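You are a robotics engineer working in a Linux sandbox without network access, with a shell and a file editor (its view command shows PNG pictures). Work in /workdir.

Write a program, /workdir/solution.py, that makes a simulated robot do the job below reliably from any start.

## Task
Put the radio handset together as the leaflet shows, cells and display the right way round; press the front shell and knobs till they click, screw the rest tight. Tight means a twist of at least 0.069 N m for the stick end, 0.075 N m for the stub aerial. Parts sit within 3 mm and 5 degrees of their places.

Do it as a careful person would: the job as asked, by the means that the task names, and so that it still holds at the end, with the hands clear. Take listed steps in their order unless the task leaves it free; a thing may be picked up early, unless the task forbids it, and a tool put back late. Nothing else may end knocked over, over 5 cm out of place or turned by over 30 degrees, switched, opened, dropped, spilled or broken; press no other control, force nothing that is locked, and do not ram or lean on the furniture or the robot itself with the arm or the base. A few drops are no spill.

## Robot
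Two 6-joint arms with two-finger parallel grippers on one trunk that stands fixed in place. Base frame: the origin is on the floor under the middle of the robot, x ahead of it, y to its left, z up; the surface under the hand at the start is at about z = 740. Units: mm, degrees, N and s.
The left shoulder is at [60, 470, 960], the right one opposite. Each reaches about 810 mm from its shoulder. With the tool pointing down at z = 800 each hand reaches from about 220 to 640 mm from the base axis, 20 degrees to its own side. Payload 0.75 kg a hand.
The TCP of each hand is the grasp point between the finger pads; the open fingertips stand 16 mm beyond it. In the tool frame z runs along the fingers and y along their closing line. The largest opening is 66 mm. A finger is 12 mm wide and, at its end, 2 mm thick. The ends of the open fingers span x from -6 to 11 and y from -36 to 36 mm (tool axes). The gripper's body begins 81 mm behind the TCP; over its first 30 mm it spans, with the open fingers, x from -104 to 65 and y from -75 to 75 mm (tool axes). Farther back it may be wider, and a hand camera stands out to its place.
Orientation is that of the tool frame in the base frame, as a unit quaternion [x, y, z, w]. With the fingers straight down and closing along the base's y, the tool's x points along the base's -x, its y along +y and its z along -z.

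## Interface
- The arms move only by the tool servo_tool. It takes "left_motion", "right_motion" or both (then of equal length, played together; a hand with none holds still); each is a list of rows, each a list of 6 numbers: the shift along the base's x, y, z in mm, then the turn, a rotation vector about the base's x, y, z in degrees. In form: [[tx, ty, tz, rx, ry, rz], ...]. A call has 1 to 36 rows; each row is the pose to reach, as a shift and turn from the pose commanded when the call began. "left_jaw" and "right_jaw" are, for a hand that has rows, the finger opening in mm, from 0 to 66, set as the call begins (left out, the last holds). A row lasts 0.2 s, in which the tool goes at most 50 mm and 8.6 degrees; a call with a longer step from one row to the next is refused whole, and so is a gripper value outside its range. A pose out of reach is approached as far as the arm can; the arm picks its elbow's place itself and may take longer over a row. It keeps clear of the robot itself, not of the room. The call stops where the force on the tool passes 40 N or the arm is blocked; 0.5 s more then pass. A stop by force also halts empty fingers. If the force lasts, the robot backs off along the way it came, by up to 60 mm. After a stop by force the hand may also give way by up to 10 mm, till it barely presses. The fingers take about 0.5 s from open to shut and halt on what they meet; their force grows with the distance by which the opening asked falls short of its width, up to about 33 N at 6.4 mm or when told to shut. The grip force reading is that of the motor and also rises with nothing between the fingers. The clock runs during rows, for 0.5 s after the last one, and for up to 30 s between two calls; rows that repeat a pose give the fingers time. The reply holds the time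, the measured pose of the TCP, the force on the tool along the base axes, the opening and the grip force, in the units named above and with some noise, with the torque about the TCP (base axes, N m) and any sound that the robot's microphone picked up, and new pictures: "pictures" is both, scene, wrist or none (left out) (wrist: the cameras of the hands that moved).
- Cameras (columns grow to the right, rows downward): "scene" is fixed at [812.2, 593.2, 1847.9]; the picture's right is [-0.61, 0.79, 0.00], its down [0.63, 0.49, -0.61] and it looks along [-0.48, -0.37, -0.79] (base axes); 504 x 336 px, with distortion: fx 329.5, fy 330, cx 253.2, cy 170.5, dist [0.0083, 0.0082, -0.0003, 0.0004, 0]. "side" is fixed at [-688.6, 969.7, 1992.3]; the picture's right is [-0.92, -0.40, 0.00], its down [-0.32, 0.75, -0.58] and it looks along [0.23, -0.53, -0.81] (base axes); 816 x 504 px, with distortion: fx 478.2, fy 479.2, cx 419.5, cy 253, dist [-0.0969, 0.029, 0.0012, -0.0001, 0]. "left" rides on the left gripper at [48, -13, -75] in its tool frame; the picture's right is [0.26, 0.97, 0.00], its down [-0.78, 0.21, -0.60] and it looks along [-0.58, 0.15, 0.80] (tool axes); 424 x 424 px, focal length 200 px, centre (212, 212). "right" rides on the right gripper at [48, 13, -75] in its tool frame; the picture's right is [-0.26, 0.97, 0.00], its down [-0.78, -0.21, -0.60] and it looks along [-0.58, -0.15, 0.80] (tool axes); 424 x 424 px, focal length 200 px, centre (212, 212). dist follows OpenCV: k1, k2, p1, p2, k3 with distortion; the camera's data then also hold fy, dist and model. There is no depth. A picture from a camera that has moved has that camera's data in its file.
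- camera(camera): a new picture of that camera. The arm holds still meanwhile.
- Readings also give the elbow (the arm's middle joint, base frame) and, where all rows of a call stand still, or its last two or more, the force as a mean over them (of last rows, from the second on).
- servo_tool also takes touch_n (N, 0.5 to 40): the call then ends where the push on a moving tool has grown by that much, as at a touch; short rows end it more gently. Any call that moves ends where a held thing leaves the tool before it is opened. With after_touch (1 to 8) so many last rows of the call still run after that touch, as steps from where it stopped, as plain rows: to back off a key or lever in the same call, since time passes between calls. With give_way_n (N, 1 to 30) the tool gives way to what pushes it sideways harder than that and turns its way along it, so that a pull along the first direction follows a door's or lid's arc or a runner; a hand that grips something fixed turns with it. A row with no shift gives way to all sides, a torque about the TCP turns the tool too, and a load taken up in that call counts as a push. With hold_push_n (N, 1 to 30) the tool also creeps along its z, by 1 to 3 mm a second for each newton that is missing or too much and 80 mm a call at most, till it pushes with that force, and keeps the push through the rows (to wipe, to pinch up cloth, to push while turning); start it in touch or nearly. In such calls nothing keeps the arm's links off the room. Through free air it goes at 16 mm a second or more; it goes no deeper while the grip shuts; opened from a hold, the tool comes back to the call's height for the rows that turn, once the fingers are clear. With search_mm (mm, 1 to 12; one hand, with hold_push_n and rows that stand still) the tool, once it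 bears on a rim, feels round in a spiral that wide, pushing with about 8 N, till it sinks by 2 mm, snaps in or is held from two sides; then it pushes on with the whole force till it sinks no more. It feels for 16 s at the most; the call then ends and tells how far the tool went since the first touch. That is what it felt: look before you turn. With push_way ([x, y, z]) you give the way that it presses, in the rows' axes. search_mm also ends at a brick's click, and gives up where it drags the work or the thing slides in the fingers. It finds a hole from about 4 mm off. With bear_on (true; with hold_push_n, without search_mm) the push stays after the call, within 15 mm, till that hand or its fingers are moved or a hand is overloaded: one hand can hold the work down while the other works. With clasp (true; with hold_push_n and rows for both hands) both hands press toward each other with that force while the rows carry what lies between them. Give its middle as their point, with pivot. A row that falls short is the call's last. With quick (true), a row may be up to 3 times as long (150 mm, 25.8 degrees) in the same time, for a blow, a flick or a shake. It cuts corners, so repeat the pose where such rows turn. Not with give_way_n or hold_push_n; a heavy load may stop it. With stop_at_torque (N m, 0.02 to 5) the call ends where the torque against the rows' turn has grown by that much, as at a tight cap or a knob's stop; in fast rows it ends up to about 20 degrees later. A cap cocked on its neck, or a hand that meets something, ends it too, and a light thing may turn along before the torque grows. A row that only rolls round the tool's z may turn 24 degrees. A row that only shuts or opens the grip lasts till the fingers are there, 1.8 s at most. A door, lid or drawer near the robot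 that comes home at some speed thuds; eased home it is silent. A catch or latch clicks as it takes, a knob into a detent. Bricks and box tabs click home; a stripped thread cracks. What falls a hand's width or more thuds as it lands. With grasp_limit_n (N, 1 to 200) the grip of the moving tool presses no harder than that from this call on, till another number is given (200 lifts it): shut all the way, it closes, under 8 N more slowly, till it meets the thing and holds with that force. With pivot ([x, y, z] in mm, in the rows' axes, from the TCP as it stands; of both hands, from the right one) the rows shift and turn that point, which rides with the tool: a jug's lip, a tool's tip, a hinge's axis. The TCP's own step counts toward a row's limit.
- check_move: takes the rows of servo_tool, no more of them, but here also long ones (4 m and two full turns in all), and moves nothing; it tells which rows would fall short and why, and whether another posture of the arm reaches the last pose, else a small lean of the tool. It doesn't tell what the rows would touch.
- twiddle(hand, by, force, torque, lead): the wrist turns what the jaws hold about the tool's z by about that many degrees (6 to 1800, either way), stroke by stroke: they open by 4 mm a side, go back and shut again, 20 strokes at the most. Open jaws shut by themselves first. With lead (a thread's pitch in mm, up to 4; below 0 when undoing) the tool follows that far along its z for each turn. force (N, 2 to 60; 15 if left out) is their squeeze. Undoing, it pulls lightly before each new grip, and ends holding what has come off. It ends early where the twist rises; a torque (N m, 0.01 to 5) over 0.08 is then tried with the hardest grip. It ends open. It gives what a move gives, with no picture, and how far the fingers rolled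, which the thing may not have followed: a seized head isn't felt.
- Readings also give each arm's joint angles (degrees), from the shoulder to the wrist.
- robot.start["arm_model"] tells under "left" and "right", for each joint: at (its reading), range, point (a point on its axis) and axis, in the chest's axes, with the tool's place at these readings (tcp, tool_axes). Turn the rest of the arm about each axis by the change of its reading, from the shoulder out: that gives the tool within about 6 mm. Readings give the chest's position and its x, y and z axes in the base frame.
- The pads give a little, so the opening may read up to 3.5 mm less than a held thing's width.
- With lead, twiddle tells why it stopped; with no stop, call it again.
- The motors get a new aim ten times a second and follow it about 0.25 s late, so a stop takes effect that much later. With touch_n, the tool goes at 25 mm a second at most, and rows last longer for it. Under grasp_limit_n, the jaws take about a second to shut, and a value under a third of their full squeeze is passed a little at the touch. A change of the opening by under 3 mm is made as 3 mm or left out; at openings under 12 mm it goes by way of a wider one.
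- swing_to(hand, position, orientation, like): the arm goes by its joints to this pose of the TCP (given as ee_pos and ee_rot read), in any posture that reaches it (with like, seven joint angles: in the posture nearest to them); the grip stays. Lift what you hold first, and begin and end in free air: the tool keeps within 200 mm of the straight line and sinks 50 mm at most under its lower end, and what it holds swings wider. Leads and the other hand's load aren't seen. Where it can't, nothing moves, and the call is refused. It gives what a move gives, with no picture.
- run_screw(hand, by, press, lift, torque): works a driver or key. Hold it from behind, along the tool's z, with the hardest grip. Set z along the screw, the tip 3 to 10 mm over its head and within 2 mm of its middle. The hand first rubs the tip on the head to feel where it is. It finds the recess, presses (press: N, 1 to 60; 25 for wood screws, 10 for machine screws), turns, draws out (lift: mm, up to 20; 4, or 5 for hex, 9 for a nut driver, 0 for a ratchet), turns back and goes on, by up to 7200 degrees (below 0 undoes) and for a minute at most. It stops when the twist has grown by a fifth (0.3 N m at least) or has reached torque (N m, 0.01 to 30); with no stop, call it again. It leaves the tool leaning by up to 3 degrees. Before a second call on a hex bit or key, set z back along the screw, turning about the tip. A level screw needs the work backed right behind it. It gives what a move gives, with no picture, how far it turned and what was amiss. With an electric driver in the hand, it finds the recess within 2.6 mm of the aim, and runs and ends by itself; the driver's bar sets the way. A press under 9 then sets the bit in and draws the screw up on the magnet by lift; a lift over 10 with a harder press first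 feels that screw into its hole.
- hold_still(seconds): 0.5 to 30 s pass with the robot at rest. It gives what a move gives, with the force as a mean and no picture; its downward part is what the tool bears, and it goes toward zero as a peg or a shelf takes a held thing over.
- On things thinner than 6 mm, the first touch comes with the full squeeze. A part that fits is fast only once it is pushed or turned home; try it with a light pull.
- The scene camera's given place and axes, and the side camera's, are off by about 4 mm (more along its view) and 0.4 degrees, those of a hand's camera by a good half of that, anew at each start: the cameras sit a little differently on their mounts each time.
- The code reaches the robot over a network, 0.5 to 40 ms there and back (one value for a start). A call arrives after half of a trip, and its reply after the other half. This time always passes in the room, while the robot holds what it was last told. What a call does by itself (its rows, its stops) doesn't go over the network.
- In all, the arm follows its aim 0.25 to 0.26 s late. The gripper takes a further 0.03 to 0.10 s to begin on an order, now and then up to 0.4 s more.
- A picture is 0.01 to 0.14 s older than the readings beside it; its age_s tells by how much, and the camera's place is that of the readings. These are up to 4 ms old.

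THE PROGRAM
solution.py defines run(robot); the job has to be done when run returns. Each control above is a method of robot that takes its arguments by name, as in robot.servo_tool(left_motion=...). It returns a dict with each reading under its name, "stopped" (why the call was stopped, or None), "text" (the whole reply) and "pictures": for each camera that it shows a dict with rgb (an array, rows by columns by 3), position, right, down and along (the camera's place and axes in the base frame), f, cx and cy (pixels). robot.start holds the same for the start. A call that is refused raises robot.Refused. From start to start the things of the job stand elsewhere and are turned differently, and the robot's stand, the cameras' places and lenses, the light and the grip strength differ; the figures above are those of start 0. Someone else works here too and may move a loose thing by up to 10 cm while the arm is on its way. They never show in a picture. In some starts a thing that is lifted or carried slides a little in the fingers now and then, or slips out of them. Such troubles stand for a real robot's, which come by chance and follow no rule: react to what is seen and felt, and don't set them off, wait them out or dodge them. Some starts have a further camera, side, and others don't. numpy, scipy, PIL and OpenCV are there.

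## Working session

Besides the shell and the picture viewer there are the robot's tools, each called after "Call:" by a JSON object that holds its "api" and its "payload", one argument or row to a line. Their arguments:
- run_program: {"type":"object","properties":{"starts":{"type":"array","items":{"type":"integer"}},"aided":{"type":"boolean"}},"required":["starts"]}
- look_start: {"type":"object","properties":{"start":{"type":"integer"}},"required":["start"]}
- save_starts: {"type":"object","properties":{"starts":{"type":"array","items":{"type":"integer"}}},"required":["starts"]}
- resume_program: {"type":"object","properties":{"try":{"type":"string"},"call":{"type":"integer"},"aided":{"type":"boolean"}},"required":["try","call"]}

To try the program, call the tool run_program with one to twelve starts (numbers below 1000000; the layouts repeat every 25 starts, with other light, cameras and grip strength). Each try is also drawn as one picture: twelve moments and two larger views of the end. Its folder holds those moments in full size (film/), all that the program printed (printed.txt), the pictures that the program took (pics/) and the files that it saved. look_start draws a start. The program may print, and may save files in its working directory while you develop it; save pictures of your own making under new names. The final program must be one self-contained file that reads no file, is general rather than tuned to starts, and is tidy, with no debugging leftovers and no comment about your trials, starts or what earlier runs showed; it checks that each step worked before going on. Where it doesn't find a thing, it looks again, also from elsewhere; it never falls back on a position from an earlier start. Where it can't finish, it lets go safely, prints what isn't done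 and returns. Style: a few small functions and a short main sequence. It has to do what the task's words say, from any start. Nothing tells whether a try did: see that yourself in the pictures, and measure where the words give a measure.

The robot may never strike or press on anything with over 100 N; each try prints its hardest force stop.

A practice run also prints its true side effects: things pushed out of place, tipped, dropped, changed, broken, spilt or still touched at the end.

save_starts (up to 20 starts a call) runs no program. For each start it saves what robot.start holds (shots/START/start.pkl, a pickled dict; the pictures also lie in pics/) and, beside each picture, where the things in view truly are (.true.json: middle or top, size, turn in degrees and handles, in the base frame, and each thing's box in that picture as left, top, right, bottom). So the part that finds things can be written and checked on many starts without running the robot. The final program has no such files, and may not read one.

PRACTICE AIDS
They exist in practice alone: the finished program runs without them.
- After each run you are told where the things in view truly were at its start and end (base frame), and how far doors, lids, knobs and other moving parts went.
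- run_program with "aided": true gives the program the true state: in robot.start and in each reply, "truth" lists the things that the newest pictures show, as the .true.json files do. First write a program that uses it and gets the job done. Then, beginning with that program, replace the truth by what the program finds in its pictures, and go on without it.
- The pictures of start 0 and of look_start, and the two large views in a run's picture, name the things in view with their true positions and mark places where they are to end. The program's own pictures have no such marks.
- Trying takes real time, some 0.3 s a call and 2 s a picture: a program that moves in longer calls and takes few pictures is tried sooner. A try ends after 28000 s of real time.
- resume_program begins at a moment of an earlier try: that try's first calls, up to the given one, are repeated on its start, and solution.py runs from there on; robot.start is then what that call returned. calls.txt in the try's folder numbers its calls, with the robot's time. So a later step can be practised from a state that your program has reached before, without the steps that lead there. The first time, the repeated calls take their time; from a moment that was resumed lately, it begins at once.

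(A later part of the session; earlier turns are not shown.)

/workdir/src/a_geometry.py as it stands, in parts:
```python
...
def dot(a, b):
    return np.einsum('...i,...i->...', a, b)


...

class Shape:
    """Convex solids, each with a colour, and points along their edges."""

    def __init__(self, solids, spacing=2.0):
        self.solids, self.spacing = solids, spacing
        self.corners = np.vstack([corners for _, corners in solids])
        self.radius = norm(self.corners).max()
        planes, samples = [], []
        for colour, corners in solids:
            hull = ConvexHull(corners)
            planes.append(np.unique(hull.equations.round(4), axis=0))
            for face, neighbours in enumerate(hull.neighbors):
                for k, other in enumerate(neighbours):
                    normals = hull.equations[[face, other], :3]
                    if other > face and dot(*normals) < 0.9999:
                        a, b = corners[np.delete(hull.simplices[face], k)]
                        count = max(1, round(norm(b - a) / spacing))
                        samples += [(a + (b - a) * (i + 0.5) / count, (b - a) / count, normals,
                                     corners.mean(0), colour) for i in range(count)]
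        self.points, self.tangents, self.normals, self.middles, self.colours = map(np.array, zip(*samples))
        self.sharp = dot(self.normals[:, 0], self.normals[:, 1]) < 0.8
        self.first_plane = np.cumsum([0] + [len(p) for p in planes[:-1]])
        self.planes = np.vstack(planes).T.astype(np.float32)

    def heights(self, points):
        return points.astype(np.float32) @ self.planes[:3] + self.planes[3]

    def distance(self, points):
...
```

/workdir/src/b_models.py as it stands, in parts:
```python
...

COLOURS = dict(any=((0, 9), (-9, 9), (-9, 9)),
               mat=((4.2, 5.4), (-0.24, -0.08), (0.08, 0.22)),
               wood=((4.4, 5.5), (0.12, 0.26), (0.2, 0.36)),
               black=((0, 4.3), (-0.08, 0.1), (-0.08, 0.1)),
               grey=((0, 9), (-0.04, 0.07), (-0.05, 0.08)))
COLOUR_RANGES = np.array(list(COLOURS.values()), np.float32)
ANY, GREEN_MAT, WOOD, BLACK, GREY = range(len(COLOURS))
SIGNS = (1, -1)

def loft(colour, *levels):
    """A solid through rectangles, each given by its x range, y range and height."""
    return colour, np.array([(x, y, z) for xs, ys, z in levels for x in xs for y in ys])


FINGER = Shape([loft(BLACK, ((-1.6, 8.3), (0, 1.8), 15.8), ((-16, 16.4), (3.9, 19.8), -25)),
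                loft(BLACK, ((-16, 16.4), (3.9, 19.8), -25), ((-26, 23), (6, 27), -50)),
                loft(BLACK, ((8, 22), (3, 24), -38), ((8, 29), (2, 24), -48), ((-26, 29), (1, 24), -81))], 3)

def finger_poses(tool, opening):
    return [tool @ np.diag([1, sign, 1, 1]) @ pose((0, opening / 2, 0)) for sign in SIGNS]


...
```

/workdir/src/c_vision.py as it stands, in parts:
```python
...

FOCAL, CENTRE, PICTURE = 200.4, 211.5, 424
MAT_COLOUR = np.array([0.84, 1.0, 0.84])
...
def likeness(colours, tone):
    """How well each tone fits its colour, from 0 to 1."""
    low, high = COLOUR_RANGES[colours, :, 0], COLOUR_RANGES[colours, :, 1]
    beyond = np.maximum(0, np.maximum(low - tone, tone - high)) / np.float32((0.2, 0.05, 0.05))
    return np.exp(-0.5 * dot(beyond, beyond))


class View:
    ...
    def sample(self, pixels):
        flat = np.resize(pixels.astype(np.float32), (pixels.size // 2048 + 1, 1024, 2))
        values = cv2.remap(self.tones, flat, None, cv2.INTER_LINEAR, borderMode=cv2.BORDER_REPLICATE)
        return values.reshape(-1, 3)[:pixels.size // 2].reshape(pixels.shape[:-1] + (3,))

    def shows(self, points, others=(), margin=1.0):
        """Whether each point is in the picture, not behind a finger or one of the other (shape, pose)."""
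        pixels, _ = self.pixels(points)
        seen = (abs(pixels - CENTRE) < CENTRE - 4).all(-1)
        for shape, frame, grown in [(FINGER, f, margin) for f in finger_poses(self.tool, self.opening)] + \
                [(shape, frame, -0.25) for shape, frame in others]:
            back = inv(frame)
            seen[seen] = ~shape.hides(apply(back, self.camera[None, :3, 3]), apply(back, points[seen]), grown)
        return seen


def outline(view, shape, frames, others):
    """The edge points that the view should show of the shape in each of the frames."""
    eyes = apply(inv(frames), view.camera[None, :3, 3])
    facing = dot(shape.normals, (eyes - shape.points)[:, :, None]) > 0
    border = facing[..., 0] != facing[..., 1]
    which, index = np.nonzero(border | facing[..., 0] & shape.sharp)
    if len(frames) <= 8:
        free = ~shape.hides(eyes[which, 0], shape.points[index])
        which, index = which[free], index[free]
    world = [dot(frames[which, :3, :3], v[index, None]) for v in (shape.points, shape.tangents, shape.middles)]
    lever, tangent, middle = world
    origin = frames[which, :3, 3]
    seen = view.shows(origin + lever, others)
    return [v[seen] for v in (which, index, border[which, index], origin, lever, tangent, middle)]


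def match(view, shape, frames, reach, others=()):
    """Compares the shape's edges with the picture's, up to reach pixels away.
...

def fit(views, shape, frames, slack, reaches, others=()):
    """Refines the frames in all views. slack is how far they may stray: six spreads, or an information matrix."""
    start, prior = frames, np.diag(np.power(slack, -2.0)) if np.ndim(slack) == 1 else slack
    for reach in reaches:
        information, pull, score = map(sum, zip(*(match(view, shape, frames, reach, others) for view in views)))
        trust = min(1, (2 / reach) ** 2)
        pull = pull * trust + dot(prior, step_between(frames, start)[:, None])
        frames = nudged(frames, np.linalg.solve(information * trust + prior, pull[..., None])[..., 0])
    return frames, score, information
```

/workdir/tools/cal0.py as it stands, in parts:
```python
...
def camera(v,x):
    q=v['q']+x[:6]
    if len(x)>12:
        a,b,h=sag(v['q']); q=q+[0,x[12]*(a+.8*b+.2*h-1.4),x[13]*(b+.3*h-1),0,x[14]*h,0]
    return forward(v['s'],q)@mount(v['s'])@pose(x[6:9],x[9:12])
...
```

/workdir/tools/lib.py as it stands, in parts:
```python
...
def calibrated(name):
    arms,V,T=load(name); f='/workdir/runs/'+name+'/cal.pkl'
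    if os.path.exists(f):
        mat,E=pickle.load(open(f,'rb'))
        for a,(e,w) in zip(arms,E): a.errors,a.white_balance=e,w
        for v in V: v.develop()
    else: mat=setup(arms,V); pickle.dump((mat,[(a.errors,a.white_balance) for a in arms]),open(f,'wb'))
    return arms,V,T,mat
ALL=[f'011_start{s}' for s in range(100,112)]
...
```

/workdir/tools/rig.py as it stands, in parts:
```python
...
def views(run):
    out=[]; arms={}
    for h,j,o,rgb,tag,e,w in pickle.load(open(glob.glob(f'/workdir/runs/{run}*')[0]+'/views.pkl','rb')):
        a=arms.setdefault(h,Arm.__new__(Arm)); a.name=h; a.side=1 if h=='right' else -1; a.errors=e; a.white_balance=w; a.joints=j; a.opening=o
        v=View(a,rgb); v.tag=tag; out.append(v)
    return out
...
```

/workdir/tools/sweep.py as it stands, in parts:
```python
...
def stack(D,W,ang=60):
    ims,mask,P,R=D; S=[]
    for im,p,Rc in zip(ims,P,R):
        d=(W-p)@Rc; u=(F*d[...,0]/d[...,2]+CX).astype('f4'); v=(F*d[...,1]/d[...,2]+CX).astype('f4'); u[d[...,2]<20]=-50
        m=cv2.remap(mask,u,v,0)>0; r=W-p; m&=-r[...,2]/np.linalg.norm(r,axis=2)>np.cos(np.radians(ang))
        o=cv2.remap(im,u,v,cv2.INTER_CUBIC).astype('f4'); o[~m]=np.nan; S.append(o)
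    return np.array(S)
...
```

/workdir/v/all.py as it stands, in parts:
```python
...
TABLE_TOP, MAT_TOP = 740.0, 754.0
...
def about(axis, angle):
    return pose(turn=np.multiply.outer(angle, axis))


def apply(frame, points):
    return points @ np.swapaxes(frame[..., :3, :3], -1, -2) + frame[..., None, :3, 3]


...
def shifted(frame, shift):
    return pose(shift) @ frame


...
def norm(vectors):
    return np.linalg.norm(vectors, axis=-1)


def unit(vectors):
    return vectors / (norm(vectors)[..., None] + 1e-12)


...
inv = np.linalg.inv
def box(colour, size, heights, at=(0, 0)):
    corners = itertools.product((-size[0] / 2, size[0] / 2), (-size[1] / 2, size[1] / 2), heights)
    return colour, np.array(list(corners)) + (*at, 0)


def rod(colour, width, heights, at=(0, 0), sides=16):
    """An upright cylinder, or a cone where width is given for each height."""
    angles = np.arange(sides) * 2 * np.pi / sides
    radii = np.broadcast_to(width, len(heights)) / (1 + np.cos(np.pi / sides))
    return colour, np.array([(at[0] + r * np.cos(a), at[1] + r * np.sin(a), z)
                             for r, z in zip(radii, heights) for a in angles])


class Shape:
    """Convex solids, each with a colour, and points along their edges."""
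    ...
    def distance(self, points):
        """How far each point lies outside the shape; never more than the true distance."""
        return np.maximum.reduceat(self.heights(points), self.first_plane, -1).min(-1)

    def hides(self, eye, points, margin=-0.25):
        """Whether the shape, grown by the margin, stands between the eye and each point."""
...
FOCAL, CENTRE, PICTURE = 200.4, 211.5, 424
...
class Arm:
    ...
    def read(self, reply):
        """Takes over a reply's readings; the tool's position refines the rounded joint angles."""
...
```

View /workdir/v/a.png

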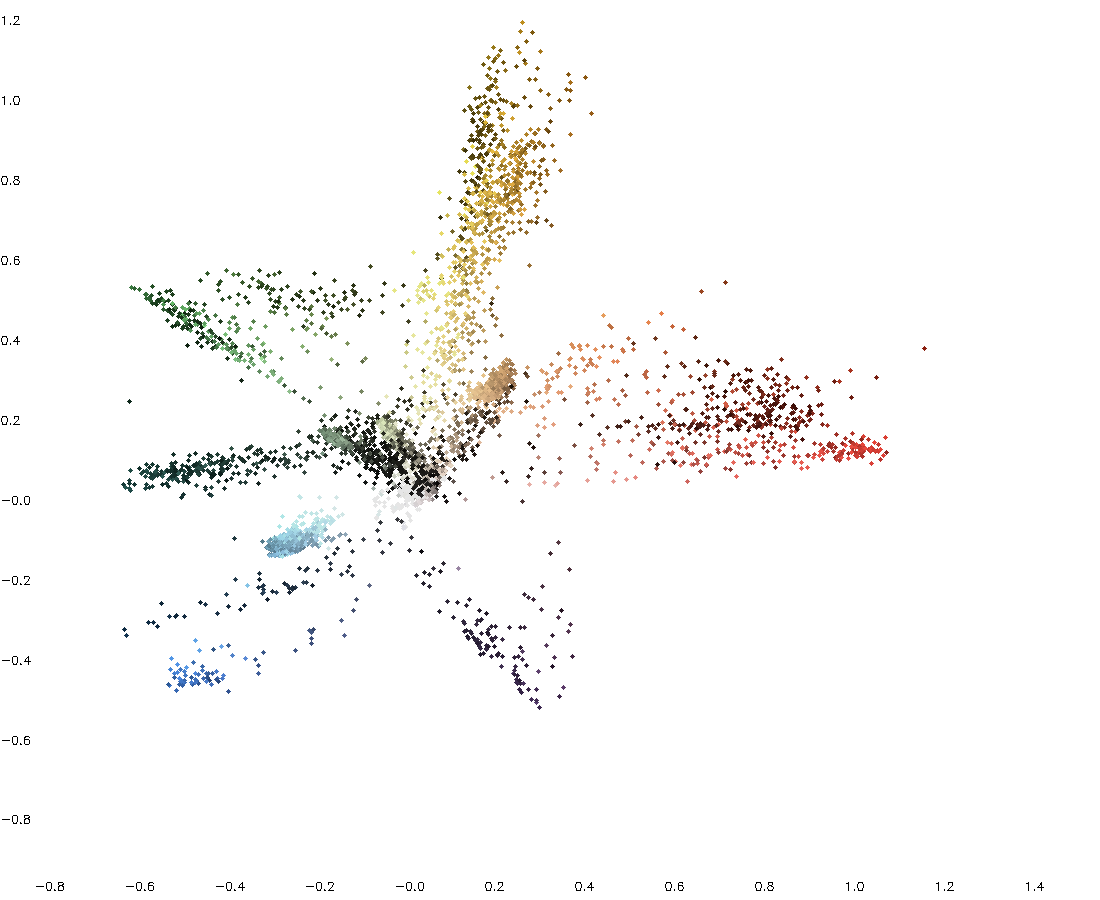

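```bash
cd /workdir && python - <<'EOF'
p='/workdir/src/b_models.py'; s=open(p).read()
a=s.index('COLOURS = '); b=s.index('SIGNS =')
s=s[:a]+'''COLOURS = dict(any=((0, 9), (-9, 9), (-9, 9)),
               mat=((4.2, 5.6), (-0.24, -0.08), (0.08, 0.22)),
               wood=((4.4, 5.6), (0.12, 0.26), (0.2, 0.36)),
               black=((0, 4.1), (-0.1, 0.13), (-0.04, 0.18)),
               grey=((0, 9), (-0.04, 0.07), (-0.05, 0.08)),
               white=((4.7, 9), (-0.03, 0.1), (-0.04, 0.13)),
               red=((0, 9), (0.5, 2), (0, 0.33)),
               orange=((4.6, 9), (0.33, 0.7), (0.22, 0.48)),
               yellow=((0, 9), (0.05, 0.35), (0.47, 2)),
               green=((0, 9), (-1, -0.15), (0.33, 0.62)),
               teal=((0, 4.5), (-1, -0.2), (-0.02, 0.16)),
               sky=((4.7, 9), (-0.33, -0.17), (-0.16, -0.05)),
               blue=((0, 5.2), (-1, -0.12), (-1, -0.2)),
               purple=((0, 9), (0.08, 0.45), (-1, -0.15)))
COLOUR_RANGES = np.array(list(COLOURS.values()), np.float32)
ANY, GREEN_MAT, WOOD, BLACK, GREY, WHITE, RED, ORANGE, YELLOW, GREEN, TEAL, SKY, BLUE, PURPLE = range(len(COLOURS))
'''+s[b:]
s=s.rstrip()+'''
UPRIGHT, UPSIDE_DOWN = np.eye(4), about(X, 180)
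ON_SIDE = [about(Y, 90) @ about(Z, turn) for turn in (0, 90, 180, 270)]


class Kind:
    """A kind of part: its shape with the body first, how often a turn about z repeats it, and how it can rest."""

    def __init__(self, name, solids, repeats, rests, spacing=2.0):
        self.name, self.shape, self.repeats, self.rests = name, Shape(solids, spacing), repeats, np.array(rests)
        self.colour, body = solids[0]
        self.middle, self.size = body.mean(0), np.ptp(body, axis=0)


def toggle(name, colour):
    return Kind(name + ' toggle', [box(colour, (13.5, 13.5), (0, 26.3)), rod(ANY, 6.2, (26.3, 33)),
                                   rod(colour, (3, 4.9, 2.5), (33, 45.8, 47.3), sides=8)], 4, [UPRIGHT, ON_SIDE[0]])


def gimbal(name, colour):
    return Kind(name + ' gimbal', [box(colour, (49, 49), (0, 24.6)), rod(colour, 39.7, (24.6, 27), sides=20),
                                   rod(BLACK, 26.7, (26, 27.2)), rod(ANY, 6.6, (27, 42), sides=8),
                                   rod(ANY, (3.6, 3.6, 2), (42, 48.5, 49.5), sides=8)], 4, [UPRIGHT, ON_SIDE[0]], 3)


RADIO = Kind('radio module', [box(PURPLE, (23.4, 31.6), (0, 17)), box(ANY, (17.5, 22.3), (17, 19.2), (0, 2))],
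             1, [UPRIGHT, UPSIDE_DOWN] + ON_SIDE)
CELL = Kind('cell', [rod(SKY, 18, (0, 53)), rod(RED, 18, (53, 65))], ROUND, [ON_SIDE[0], UPRIGHT], 3)
DISPLAY = Kind('display', [box(BLACK, (27.4, 39.2), (0, 26.8)), box(ANY, (17.4, 34.2), (26, 27.1), (2.9, 0)),
                           box(ORANGE, (4.6, 34.6), (26, 27.1), (-10.5, 0))], 1, [UPRIGHT, UPSIDE_DOWN] + ON_SIDE, 3)
TOGGLES = [toggle('red', RED), toggle('yellow', YELLOW), toggle('green', GREEN), toggle('white', WHITE)]
POT = Kind('potentiometer', [box(TEAL, (13.5, 13.5), (0, 20.4)), box(ANY, (13.5, 13.5), (20.4, 26.3)),
                             rod(ANY, 7.5, (26.3, 32.2), sides=12), rod(ANY, (4.9, 4.9, 2.5), (32, 38.3, 39.3), sides=8)],
           4, [UPRIGHT, ON_SIDE[0]])
GIMBALS = [gimbal('red', RED), gimbal('blue', BLUE)]
PLATE = 24.0
FRONT = Kind('front shell', [box(WHITE, (140, 180), (0, PLATE)), box(ANY, (22, 11.5), (PLATE, 38.3), (18, 0)),
                             box(ANY, (25, 36.5), (PLATE - 1, PLATE + 0.1), (-14, 0))]
             + [rod(ANY, width, (PLATE - 1, PLATE + 0.1), (x, sign * y), sides) for sign in SIGNS
                for width, x, y, sides in ((42, 8, 52, 24), (9, 54, 22, 8), (9, 54, 50, 8), (9, 54, 74, 8))],
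             1, [UPRIGHT], 4)
KNOB = Kind('knob', [rod(BLACK, 15.6, (0, 14)), rod(WHITE, 11.3, (13, 14.3))], ROUND, [UPRIGHT, UPSIDE_DOWN, ON_SIDE[0]])
STICK_END = Kind('stick end', [rod(YELLOW, 13.4, (0, 17.6)), rod(ANY, 4.5, (-0.1, 1), sides=8)],
                 ROUND, [UPRIGHT, UPSIDE_DOWN, ON_SIDE[0]], 1.5)
AERIAL = Kind('aerial', [rod(BLACK, (11.6, 8.3, 5), (18, 79.6, 81.2)), rod(BLACK, 14.4, (0, 18))],
              ROUND, [UPRIGHT, ON_SIDE[0] @ about(Y, 2)], 3)


'''
s=s.replace("SIGNS = (1, -1)","SIGNS = (1, -1)\nROUND = 24")
open(p,'w').write(s)
p='/workdir/src/c_vision.py'; s=open(p).read()
a=s.index('    def shows('); b=s.index('def outline')
s=s[:a]+'''    def shows(self, points, others=(), margin=1.0):
        """Whether each point is in the picture, not behind a finger or one of the other (shape, pose)."""
        pixels, _ = self.pixels(points)
        seen = (abs(pixels - CENTRE) < CENTRE - 4).all(-1)
        fingers = [(FINGER, frame, margin, FINGER_ROW) for frame in finger_poses(self.tool, self.opening)]
        for shape, frame, grown, row in fingers + [(shape, frame, -0.25, 0) for shape, frame in others]:
            back, test = inv(frame), seen & (pixels[..., 1] > row)
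            seen[test] = ~shape.hides(apply(back, self.camera[None, :3, 3]), apply(back, points[test]), grown)
        return seen


'''+s[b:]
s=s.replace("FOCAL, CENTRE, PICTURE = 200.4, 211.5, 424","FOCAL, CENTRE, FINGER_ROW = 200.4, 211.5, 135")
open(p,'w').write(s)
EOF
cat > src/f_finding.py <<'EOF'
# ---------------------------------------------------------------- finding parts

FREE, SLIDING = np.array([5, 5, 5, 20, 20, 20]), np.array([5, 5, 0.2, 0.3, 0.3, 20])
SEEN = 0.42


def ground(mat, point):
    """The height of the mat or the table under a point."""
    x, y, _ = apply(inv(mat), point[None])[0]
    return MAT_TOP if abs(x) < 150 and abs(y) < 325 else TABLE_TOP


def middle_of(kind, frames):
    return apply(frames, kind.middle[None])[..., 0, :]


def centred(kind, turns, point):
    """The frames turned as given, with the middle of the part's body at the point."""
    return shifted(turns, point - middle_of(kind, turns))


def set_down(kind, frames, height):
    return shifted(frames, np.multiply.outer(height - apply(frames, kind.shape.corners)[..., 2].min(-1), Z))


def alike_poses(kind, frame):
    return frame @ about(Z, np.arange(kind.repeats) * 360 / kind.repeats)


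def levelled(kind, frame):
    """The nearest pose in which the part can rest on a level surface, and the angle to it."""
    up = frame[2, :3]
    downs = alike_poses(kind, kind.rests[:, None])[..., 2, :3].reshape(-1, 3)
    if kind.repeats == ROUND:
        downs = np.c_[np.outer(norm(kind.rests[:, 2, :2]), unit(up[:2])), kind.rests[:, 2, 2]]
    face = frame[:3, :3] @ downs[np.argmax(downs @ up)]
    angle = np.degrees(np.arccos(np.clip(face[2], -1, 1)))
    return centred(kind, about(unit(np.cross(face, Z)), angle) @ frame, middle_of(kind, frame)), angle


def resting_turns(kind):
    """Orientations that cover the ways in which a part may lie about."""
    step = 15 if kind is FRONT else 30
    return np.concatenate([about(Z, np.arange(0, 360 / (kind.repeats if abs(rest[2, 2]) > 0.9 else 1), step)) @ rest
                           for rest in kind.rests])


def nearest_views(views, point, count):
    showing = [view for view in views if view.shows(point[None])[0]]
    return sorted(showing, key=lambda view: view.pixels(point)[1])[:count]


def quality(score):
    """The share of the expected edges that were found."""
    return score[..., 0] / (score[..., 1] + 20)


def best_pose(kind, views, frames, mat, reach, others=()):
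    """Fits all the frames and gives the best with its quality, level if the pictures allow it."""
    if len(frames) > 8:
        frames, score, _ = fit(views, kind.shape, frames, FREE, (reach, reach * 0.7, reach * 0.5))
        frames = frames[np.argsort(-quality(score))[:5]]
        reach = max(4, reach / 3)
    frames, score, _ = fit(views, kind.shape, frames, FREE, (reach, 3, 2), others)
    level = np.array([set_down(kind, levelled(kind, frame)[0], ground(mat, middle_of(kind, frame))) for frame in frames])
    level, level_score, _ = fit(views, kind.shape, level, SLIDING, (3, 2, 2), others)
    qualities = np.r_[quality(score) - 0.03, quality(level_score)]
    return np.concatenate([frames, level])[qualities.argmax()], qualities.max()


class Votes:
    """How much each spot just above the bench looks like each colour, over all views."""

    def __init__(self, views, mat):
        x, y, _ = mat[:3, 3]
        axes = np.arange(x - 240, x + 250, 4), np.arange(y - 520, y + 640, 4), TABLE_TOP + np.array([7, 21, 35])
        self.spots = np.stack(np.meshgrid(*axes, indexing='ij'), -1)
        self.samples, self.counts = [], np.zeros(self.spots.shape[:-1])
        for view in views:
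            seen = norm(self.spots - view.camera[:3, 3]) < 380
            seen[seen] = view.shows(self.spots[seen], margin=2)
            self.samples.append((seen, view.sample(view.pixels(self.spots[seen])[0])))
            self.counts += seen

    def share(self, colour):
        total = np.zeros(self.counts.shape)
        for seen, tone in self.samples:
            total[seen] += likeness(colour, tone)
        return total / (self.counts + 1)

    def peaks(self, kind, taken, count):
        """The likeliest spots for a kind of part, away from the (shape, pose) already taken."""
        share = self.share(kind.colour)
        for shape, frame in taken:
            near = norm(self.spots - frame[:3, 3]) < shape.radius + 10
            share[near] *= shape.distance(apply(inv(frame), self.spots[near])) > 4
        width = np.sort(kind.size)[1] / 4
        share = cv2.GaussianBlur(share, (0, 0), width / 4) - 0.5 * cv2.GaussianBlur(share, (0, 0), width)
        for _ in range(count):
            spot = self.spots.reshape(-1, 3)[share.argmax()]
            yield spot
            share[norm((self.spots - spot)[..., :2]) < max(kind.size) * 0.8] = -1


def find(kind, count, views, votes, mat, taken):
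    """The poses of so many parts of a kind that the views show best, with their qualities."""
    found = []
    for spot in votes.peaks(kind, taken, count + 3):
        near = nearest_views(views, spot, 5)
        if len(near) >= 2:
            frames = centred(kind, resting_turns(kind), spot)
            if kind is FRONT:
                frames = set_down(kind, frames, MAT_TOP)
            found.append(best_pose(kind, near, frames, mat, 5 + max(kind.size) / 8))
        if sum(good > SEEN + 0.15 for _, good in found) >= count:
            break
    chosen = []
    for frame, good in sorted(found, key=lambda item: -item[1]):
        if all(norm(middle_of(kind, frame) - middle_of(kind, other)) > 12 for other, _ in chosen):
            chosen.append((frame, good))
    return chosen[:count]


EOF
cat > tools/det.py <<'EOF'
from lib import *
ORDER=[(FRONT,1),(GIMBALS[0],1),(GIMBALS[1],1),(CELL,2),(DISPLAY,1),(RADIO,1),(AERIAL,1)]+[(k,1) for k in TOGGLES[:3]]+[(POT,2),(KNOB,2),(STICK_END,2),(TOGGLES[3],1)]
KEY={'front shell':'front','potentiometer':'potent','stick end':'stick end'}
def detect(n,verbose=True):
    arms,V,T,mat=calibrated(n); V=[v for v in V if v.tag=='survey']; t0=time.time()
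    votes=Votes(V,mat); taken=[(Shape([box(GREY,(156,196),(0,20)),box(GREY,(30,20),(0,36),(85,0))]),mat)]; out=[]; s=''
    for kind,c in ORDER:
        for f,q in find(kind,c,V,votes,mat,taken):
            taken.append((kind.shape,f)); P=apply(f,kind.shape.corners); cen=apply(f,((kind.shape.corners.max(0)+kind.shape.corners.min(0))/2)[None])[0]
            key=KEY.get(kind.name,kind.name.split()[-1]); ts=[t for t in T if key in t['name']]
            t=min(ts,key=lambda t:norm(cen-t['centre'])) if ts else None; e=norm(cen-t['centre']) if t else -1; tilt=np.degrees(np.arccos(np.clip(f[2,2],-1,1)))
            out.append((kind,f,q,t)); bad=t is None or e>2.2 or abs(tilt-t['tilt'])>6 and kind is not CELL or q<.5
            if bad: s+=f" | {kind.name} q{q:.2f} e{e:.1f} tilt {tilt:.0f}/{t and t['tilt']}"
    print(n[-3:],len(out),'%.1fs'%(time.time()-t0),s,flush=True)
    return arms,V,T,mat,out
if __name__=='__main__':
    for n in ALL+['012_start23']:
        if len(sys.argv)<2 or n[-3:] in sys.argv: detect(n)
EOF
cd tools && python det.py
```

```text
100 18 9.6s  | front shell q0.68 e-1.0 tilt 0/None | blue gimbal q0.24 e12.6 tilt 90/18 | display q0.29 e8.9 tilt 90/0 | aerial q0.73 e-1.0 tilt 0/None | knob q0.60 e142.3 tilt 180/0 | knob q0.24 e83.9 tilt 108/0 | stick end q0.50 e0.8 tilt 90/90
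101 18 12.3s  | red gimbal q0.24 e22.9 tilt 86/14 | blue gimbal q0.29 e32.2 tilt 97/19 | display q0.37 e1.2 tilt 0/0 | radio module q0.30 e4.3 tilt 82/37 | potentiometer q0.50 e0.6 tilt 0/0 | potentiometer q0.42 e0.7 tilt 90/90 | knob q0.51 e124.6 tilt 180/0 | knob q0.31 e106.5 tilt 90/0
102 18 11.4s  | red gimbal q0.47 e0.7 tilt 0/0 | blue gimbal q0.37 e1.4 tilt 1/0 | cell q0.45 e10.9 tilt 90/172 | display q0.19 e404.3 tilt 90/90 | radio module q0.76 e1.1 tilt 176/0 | aerial q0.70 e-1.0 tilt 0/None | potentiometer q0.32 e9.0 tilt 90/0 | knob q0.14 e188.4 tilt 90/0 | stick end q0.64 e1.5 tilt 84/90
103 17 13.0s  | front shell q0.69 e-1.0 tilt 0/None | red gimbal q0.44 e0.2 tilt 0/0 | blue gimbal q0.26 e12.0 tilt 90/19 | radio module q0.43 e9.9 tilt 0/29 | aerial q0.75 e-1.0 tilt 0/None | potentiometer q0.36 e13.8 tilt 4/0 | knob q0.17 e280.9 tilt 176/0 | knob q0.16 e297.9 tilt 179/0
104 18 10.7s  | red gimbal q0.29 e7.5 tilt 89/22 | blue gimbal q0.23 e6.6 tilt 9/21 | display q0.21 e455.9 tilt 90/0 | radio module q0.71 e0.6 tilt 180/0 | aerial q0.64 e-1.0 tilt 0/None | potentiometer q0.38 e18.3 tilt 7/0 | knob q0.18 e308.9 tilt 90/0 | knob q0.17 e170.5 tilt 114/0
105 18 13.3s  | red gimbal q0.30 e23.5 tilt 90/0 | blue gimbal q0.23 e23.0 tilt 90/0 | display q0.22 e110.9 tilt 90/0 | radio module q0.35 e10.4 tilt 103/0 | aerial q0.70 e-1.0 tilt 0/None | potentiometer q0.34 e6.0 tilt 90/90 | potentiometer q0.30 e12.9 tilt 12/90 | knob q0.31 e168.8 tilt 90/0 | knob q0.27 e166.3 tilt 116/0
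106 18 12.0s  | front shell q0.73 e-1.0 tilt 0/None | red gimbal q0.24 e9.7 tilt 90/0 | blue gimbal q0.28 e6.2 tilt 85/22 | display q0.24 e257.6 tilt 90/18 | radio module q0.32 e8.1 tilt 110/36 | aerial q0.68 e-1.0 tilt 0/None | knob q0.34 e121.9 tilt 162/0 | knob q0.29 e122.5 tilt 76/0
107 18 13.0s  | front shell q0.42 e-1.0 tilt 0/None | red gimbal q0.26 e28.1 tilt 101/0 | blue gimbal q0.27 e10.5 tilt 15/0 | display q0.35 e0.8 tilt 90/0 | radio module q0.64 e0.5 tilt 180/0 | aerial q0.69 e-1.0 tilt 0/None | knob q0.34 e89.3 tilt 119/0 | knob q0.25 e108.0 tilt 129/0 | stick end q0.50 e806.8 tilt 90/180
108 18 10.7s  | red gimbal q0.28 e11.1 tilt 90/18 | blue gimbal q0.21 e16.3 tilt 90/19 | display q0.22 e75.7 tilt 90/21 | radio module q0.71 e0.5 tilt 180/0 | green toggle q0.48 e0.5 tilt 0/0 | potentiometer q0.48 e0.5 tilt 0/0 | potentiometer q0.23 e535.9 tilt 19/0 | knob q0.24 e304.2 tilt 103/0 | knob q0.19 e303.7 tilt 150/0
109 18 12.6s  | red gimbal q0.45 e0.5 tilt 0/0 | blue gimbal q0.46 e0.4 tilt 0/0 | cell q0.63 e2.6 tilt 90/158 | display q0.28 e306.4 tilt 90/23 | radio module q0.30 e15.3 tilt 85/0 | knob q0.65 e137.4 tilt 180/0 | knob q0.33 e211.1 tilt 90/0
110 18 14.7s  | front shell q0.77 e-1.0 tilt 0/None | red gimbal q0.21 e14.8 tilt 90/16 | blue gimbal q0.27 e10.4 tilt 90/29 | cell q0.35 e12.0 tilt 90/0 | display q0.20 e80.4 tilt 90/22 | radio module q0.52 e2.6 tilt 90/0 | aerial q0.56 e-1.0 tilt 0/None | potentiometer q0.42 e0.7 tilt 90/90 | knob q0.31 e180.2 tilt 161/0 | knob q0.29 e194.6 tilt 90/0
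111 18 10.9s  | red gimbal q0.28 e13.7 tilt 90/17 | blue gimbal q0.20 e10.6 tilt 0/0 | display q0.25 e80.3 tilt 90/0 | radio module q0.75 e1.3 tilt 179/0 | knob q0.65 e135.1 tilt 180/0 | knob q0.32 e153.4 tilt 90/0
t23 18 11.7s  | blue gimbal q0.27 e7.3 tilt 18/18 | display q0.32 e334.3 tilt 134/0 | potentiometer q0.33 e14.8 tilt 4/0 | knob q0.32 e275.3 tilt 173/0 | knob q0.24 e222.6 tilt 180/0
```

```bash
cd /workdir/tools && cat > t5.py <<'EOF'
from lib import *
arms,V,T,mat=calibrated('011_start104'); votes=Votes(V,mat); ims=[]
for c in(BLACK,RED,BLUE,TEAL):
    s=votes.share(c)[::-1,::-1]; ims.append(cv2.resize((s*255).astype(np.uint8),None,fx=3,fy=3,interpolation=0))
a=np.vstack([np.hstack(ims[:2]),np.hstack(ims[2:])]); ims=[]
for v in V[:20:5]:
    G=np.dstack(np.meshgrid(np.arange(424.),np.arange(424.))); P=apply(v.camera,np.dstack([(G-CENTRE)/FOCAL,G[...,:1]*0+1]).reshape(-1,3)*300).reshape(424,424,3)
    m=v.shows(P,margin=2); im=v.rgb[...,::-1].copy(); im[~m]=im[~m]//2+(80,0,80); ims.append(im)
b=np.hstack(ims); cv2.imwrite('../v/a.png',np.vstack([a[:,:1696],b]))
EOF
python t5.py
```

```text
(no output)
```

View /workdir/v/a.png

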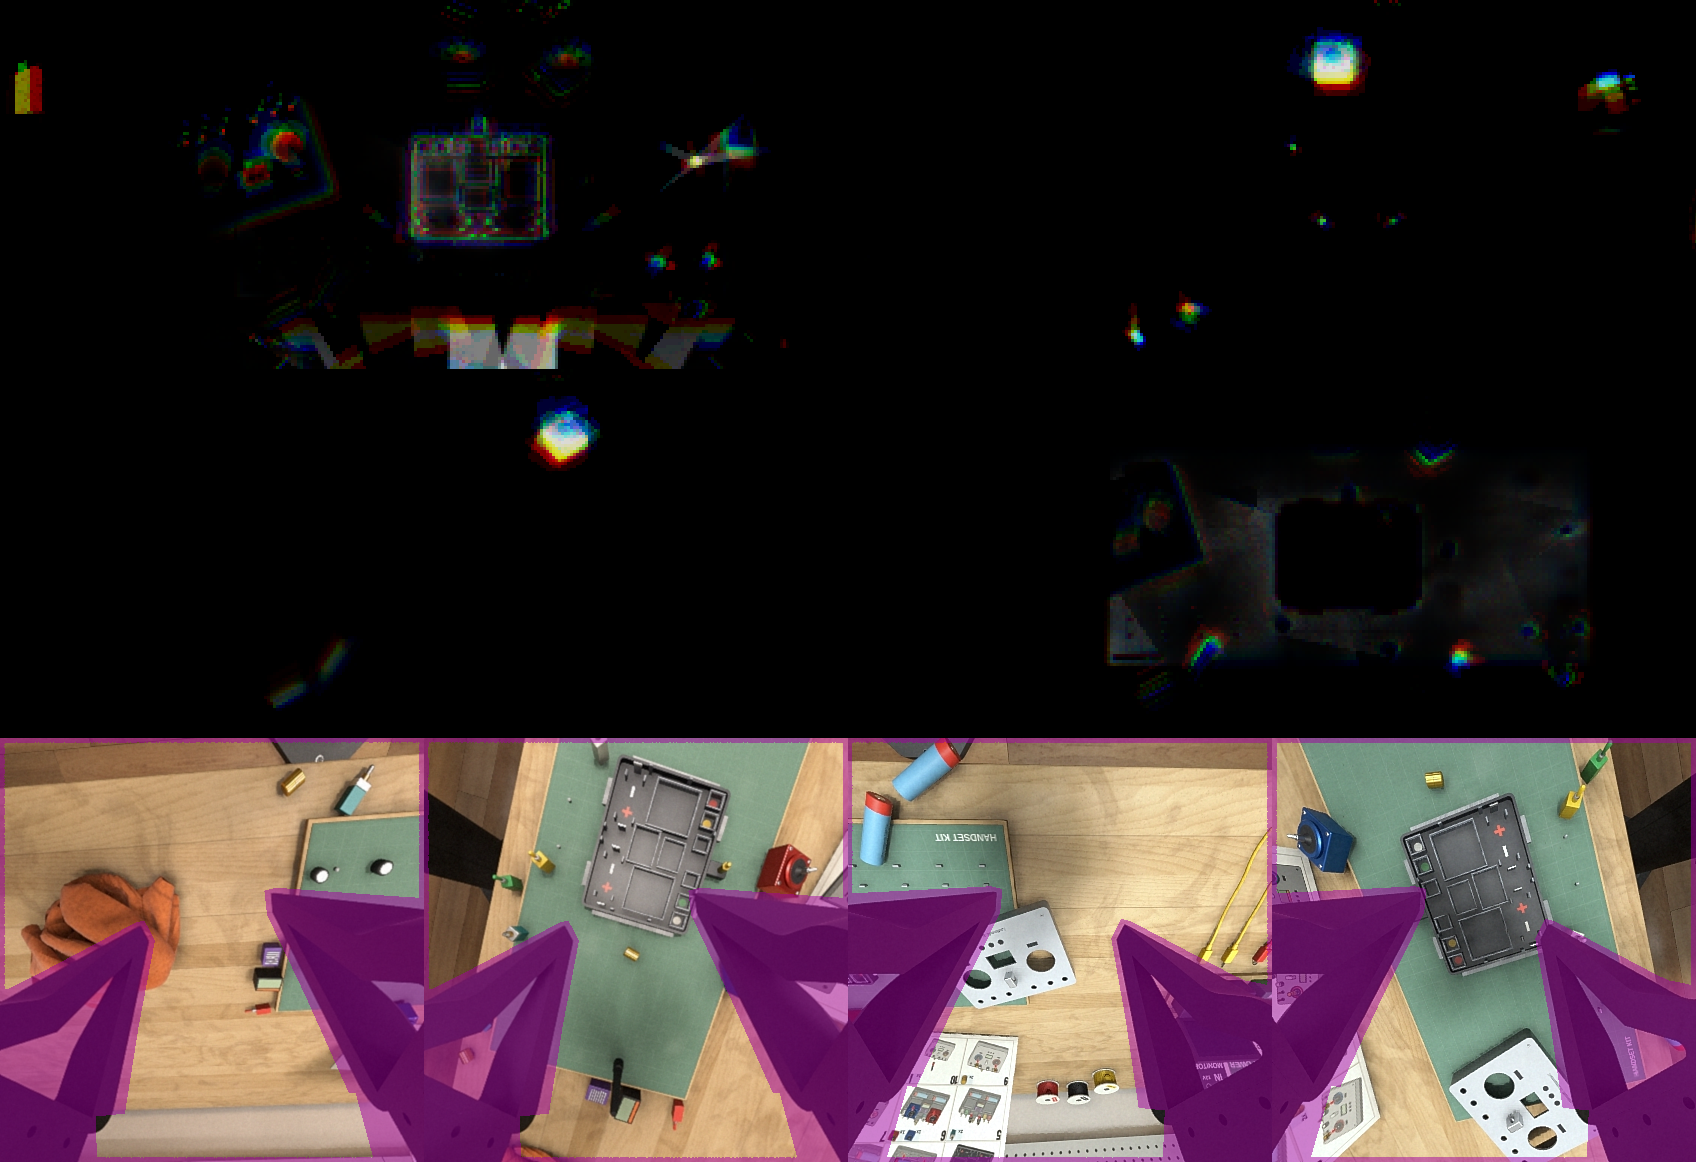

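```bash
cd /workdir && python - <<'EOF'
def sub(p,a,b):
    s=open('/workdir/src/'+p).read(); assert a in s,(p,a); open('/workdir/src/'+p,'w').write(s.replace(a,b))
sub('a_geometry.py','''    """Convex solids, each with a colour, and points along their edges."""''','''    """Convex solids, each with a colour, with points along their edges and patches on their faces."""''')
sub('a_geometry.py','''        planes, samples = [], []
''','''        planes, samples, patches = [], [], []
''')
sub('a_geometry.py','''            for face, neighbours in enumerate(hull.neighbors):
''','''            patches += [(*patch, colour) for patch in spread_over(hull, 2 * spacing)]
            for face, neighbours in enumerate(hull.neighbors):
''')
sub('a_geometry.py','''        self.planes = np.vstack(planes).T.astype(np.float32)
''','''        self.planes = np.vstack(planes).T.astype(np.float32)
        points, normals, colours = map(np.array, zip(*patches))
        bare = self.distance(points + 0.1 * normals) > 0
        self.patches = points[bare], normals[bare], colours[bare]
''')
sub('a_geometry.py','''class Shape:''','''def spread_over(hull, spacing):
    """Evenly spread points on a hull's faces, with their normals."""
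    a, b, c = np.swapaxes(hull.points[hull.simplices], 0, 1)
    count = int(hull.area / spacing ** 2) + 1
    faces = np.searchsorted(np.cumsum(norm(np.cross(b - a, c - a))), (np.arange(count) + 0.5) / count * 2 * hull.area)
    u, v = np.sort(np.outer((0.7549, 0.5698), np.arange(count) + 1) % 1, axis=0)[..., None]
    return zip(a[faces] * u + b[faces] * (v - u) + c[faces] * (1 - v), hull.equations[faces, :3])


class Shape:''')
sub('b_models.py',"black=((0, 4.1), (-0.1, 0.13), (-0.04, 0.18))","black=((0, 4.25), (-0.08, 0.13), (-0.04, 0.16))")
sub('b_models.py',"               red=","               screen=((4.8, 9), (-0.07, 0.01), (0.08, 0.22)),\n               red=")
sub('b_models.py',"ANY, GREEN_MAT, WOOD, BLACK, GREY, WHITE, RED, ORANGE, YELLOW, GREEN, TEAL, SKY, BLUE, PURPLE = range(len(COLOURS))","(ANY, GREEN_MAT, WOOD, BLACK, GREY, WHITE, SCREEN, RED, ORANGE, YELLOW, GREEN, TEAL, SKY, BLUE,\n PURPLE) = range(len(COLOURS))")
sub('b_models.py',"box(ANY, (17.4, 34.2)","box(SCREEN, (17.4, 34.2)")
sub('b_models.py',"rod(colour, 39.7, (24.6, 27), sides=20),\n                                   rod(BLACK, 26.7, (26, 27.2))","rod(ANY, 39.7, (24.6, 27), sides=20),\n                                   rod(GREY, 26.7, (26, 27.2))")
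sub('b_models.py',"        self.colour, body = solids[0]\n","        self.colour, body = solids[0]\n        self.body = Shape([solid for solid in solids if solid[0] == self.colour], 1.5 * spacing)\n        self.body.sharp[:] = False\n")
sub('c_vision.py','''def fit(views''','''def colour_match(view, shape, frames, others=()):
    """For each frame, how many of the shape's patches in sight have their colour, and how many are in sight."""
    points, normals, colours = shape.patches
    eyes = apply(inv(frames), view.camera[None, :3, 3])
    which, index = np.nonzero((dot(normals, unit(eyes - points)) > 0.25) & (colours != ANY))
    if len(frames) <= 10:
        free = ~shape.hides(eyes[which, 0], points[index], -0.05)
        which, index = which[free], index[free]
    world = dot(frames[which, :3, :3], points[index, None]) + frames[which, :3, 3]
    seen = view.shows(world, others)
    alike = likeness(colours[index], view.sample(view.pixels(world)[0]))
    return np.stack([np.bincount(which, seen * v, len(frames)) for v in (alike, 1)], -1)


def quality(views, shape, frames, others=(), reach=2):
    """How well the views show the shape in each frame, by its edges and its colours, from 0 to 1."""
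    edges = sum(match(view, shape, frames, reach, others)[2] for view in views)
    colours = sum(colour_match(view, shape, frames, others) for view in views)
    return np.sqrt(edges[:, 0] / (edges[:, 1] + 20) * colours[:, 0] / (colours[:, 1] + 1))


def fit(views''')
sub('c_vision.py',"    if len(frames) <= 8:","    if len(frames) <= 10:")
s=open('src/f_finding.py').read(); a=s.index('def quality'); b=s.index('class Votes')
s=s[:a]+'''def best_pose(kind, views, frames, mat, reach, others=()):
    """Fits all the frames and gives the best with its quality, level if the pictures allow it."""
    if reach > 4:
        frames = fit(views, kind.body, frames, FREE, reach * np.array([1, 0.8, 0.6, 0.45]))[0]
        frames = frames[np.argsort(-quality(views, kind.shape, frames, reach=3))[:5]]
    frames = fit(views, kind.shape, frames, FREE, (4, 3, 2, 2), others)[0]
    level = np.array([set_down(kind, levelled(kind, frame)[0], ground(mat, middle_of(kind, frame))) for frame in frames])
    frames = np.concatenate([frames, fit(views, kind.shape, level, SLIDING, (3, 2, 2), others)[0]])
    qualities = quality(views, kind.shape, frames, others)
    best = np.argmax(qualities + 0.02 * (np.arange(len(frames)) >= len(level)))
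    return frames[best], qualities[best]


'''+s[b:]
s=s.replace("np.arange(x - 240, x + 250, 4)","np.arange(x - 196, x + 230, 4)").replace("SEEN = 0.42","SEEN = 0.5")
s=s.replace("5 + max(kind.size) / 8","6 + max(kind.size) / 6")
open('src/f_finding.py','w').write(s)
EOF
cd tools && sed -i "s/bad=t is None or e>2.2 or abs(tilt-t\['tilt'\])>6 and kind is not CELL or q<.5/bad=t and (e>2.2 or abs(tilt-t['tilt'])>6 and kind is not CELL) or q<.55/" det.py && cat > par.sh <<'EOF'
#!/bin/bash
# par.sh script: runs on both cores
python $1 100 101 102 103 104 105 t23 > /tmp/o1 2>&1 & python $1 106 107 108 109 110 111 > /tmp/o2 2>&1; wait; cat /tmp/o1 /tmp/o2
EOF
chmod +x par.sh; ./par.sh det.py
```

```text
100 18 8.3s  | radio module q0.74 e1.7 tilt 6/0 | knob q0.78 e142.5 tilt 179/0 | knob q0.49 e82.3 tilt 64/0
101 18 10.1s  | cell q0.79 e2.4 tilt 93/0 | radio module q0.64 e1.6 tilt 25/37 | potentiometer q0.38 e261.4 tilt 0/0 | potentiometer q0.36 e0.5 tilt 0/0 | knob q0.73 e124.8 tilt 179/0 | knob q0.45 e105.9 tilt 180/0
102 18 8.3s  | cell q0.52 e13.0 tilt 75/172 | display q0.48 e0.6 tilt 180/90 | radio module q0.83 e1.1 tilt 176/0 | potentiometer q0.30 e155.6 tilt 21/0 | knob q0.48 e0.8 tilt 90/90 | stick end q0.65 e46.9 tilt 90/180
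103 17 10.0s  | blue gimbal q0.60 e2.4 tilt 19/19 | potentiometer q0.43 e12.8 tilt 5/0 | knob q0.40 e869.7 tilt 94/0
104 18 8.2s  | display q0.35 e458.1 tilt 73/0 | radio module q0.74 e2.9 tilt 7/0 | potentiometer q0.36 e339.2 tilt 83/0 | knob q0.56 e131.7 tilt 90/0 | knob q0.41 e145.2 tilt 93/0 | stick end q0.70 e155.4 tilt 171/90
105 18 9.9s  | radio module q0.76 e0.5 tilt 180/0 | potentiometer q0.31 e0.5 tilt 90/90 | potentiometer q0.29 e0.7 tilt 90/90 | knob q0.52 e169.0 tilt 92/0
t23 17 8.6s  | display q0.51 e310.8 tilt 90/0 | radio module q0.77 e0.3 tilt 180/0 | knob q0.48 e275.0 tilt 176/0 | knob q0.43 e170.3 tilt 109/0
106 18 8.3s  | display q0.37 e6.4 tilt 180/18 | radio module q0.68 e1.8 tilt 45/36 | knob q0.56 e121.3 tilt 158/0 | knob q0.54 e128.1 tilt 164/0 | stick end q0.83 e1.3 tilt 72/90
107 18 9.6s  | potentiometer q0.45 e8.4 tilt 0/0 | knob q0.61 e90.6 tilt 128/0
108 18 7.6s  | potentiometer q0.33 e533.8 tilt 32/0 | potentiometer q0.25 e535.1 tilt 90/0 | knob q0.55 e297.5 tilt 176/0 | knob q0.48 e890.4 tilt 84/0 | stick end q0.66 e496.5 tilt 90/90
109 18 8.0s  | cell q0.69 e2.6 tilt 91/158 | radio module q0.76 e0.7 tilt 180/0 | potentiometer q0.42 e1.7 tilt 0/0 | knob q0.78 e136.9 tilt 179/0 | knob q0.52 e210.5 tilt 90/0
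110 18 10.1s  | potentiometer q0.42 e0.3 tilt 0/0 | potentiometer q0.29 e176.1 tilt 8/0 | knob q0.63 e124.5 tilt 90/0 | knob q0.58 e179.6 tilt 173/0 | white toggle q0.54 e0.4 tilt 0/0
111 18 8.6s  | display q0.25 e536.3 tilt 97/0 | knob q0.72 e135.1 tilt 180/0 | knob q0.52 e154.8 tilt 153/0
```

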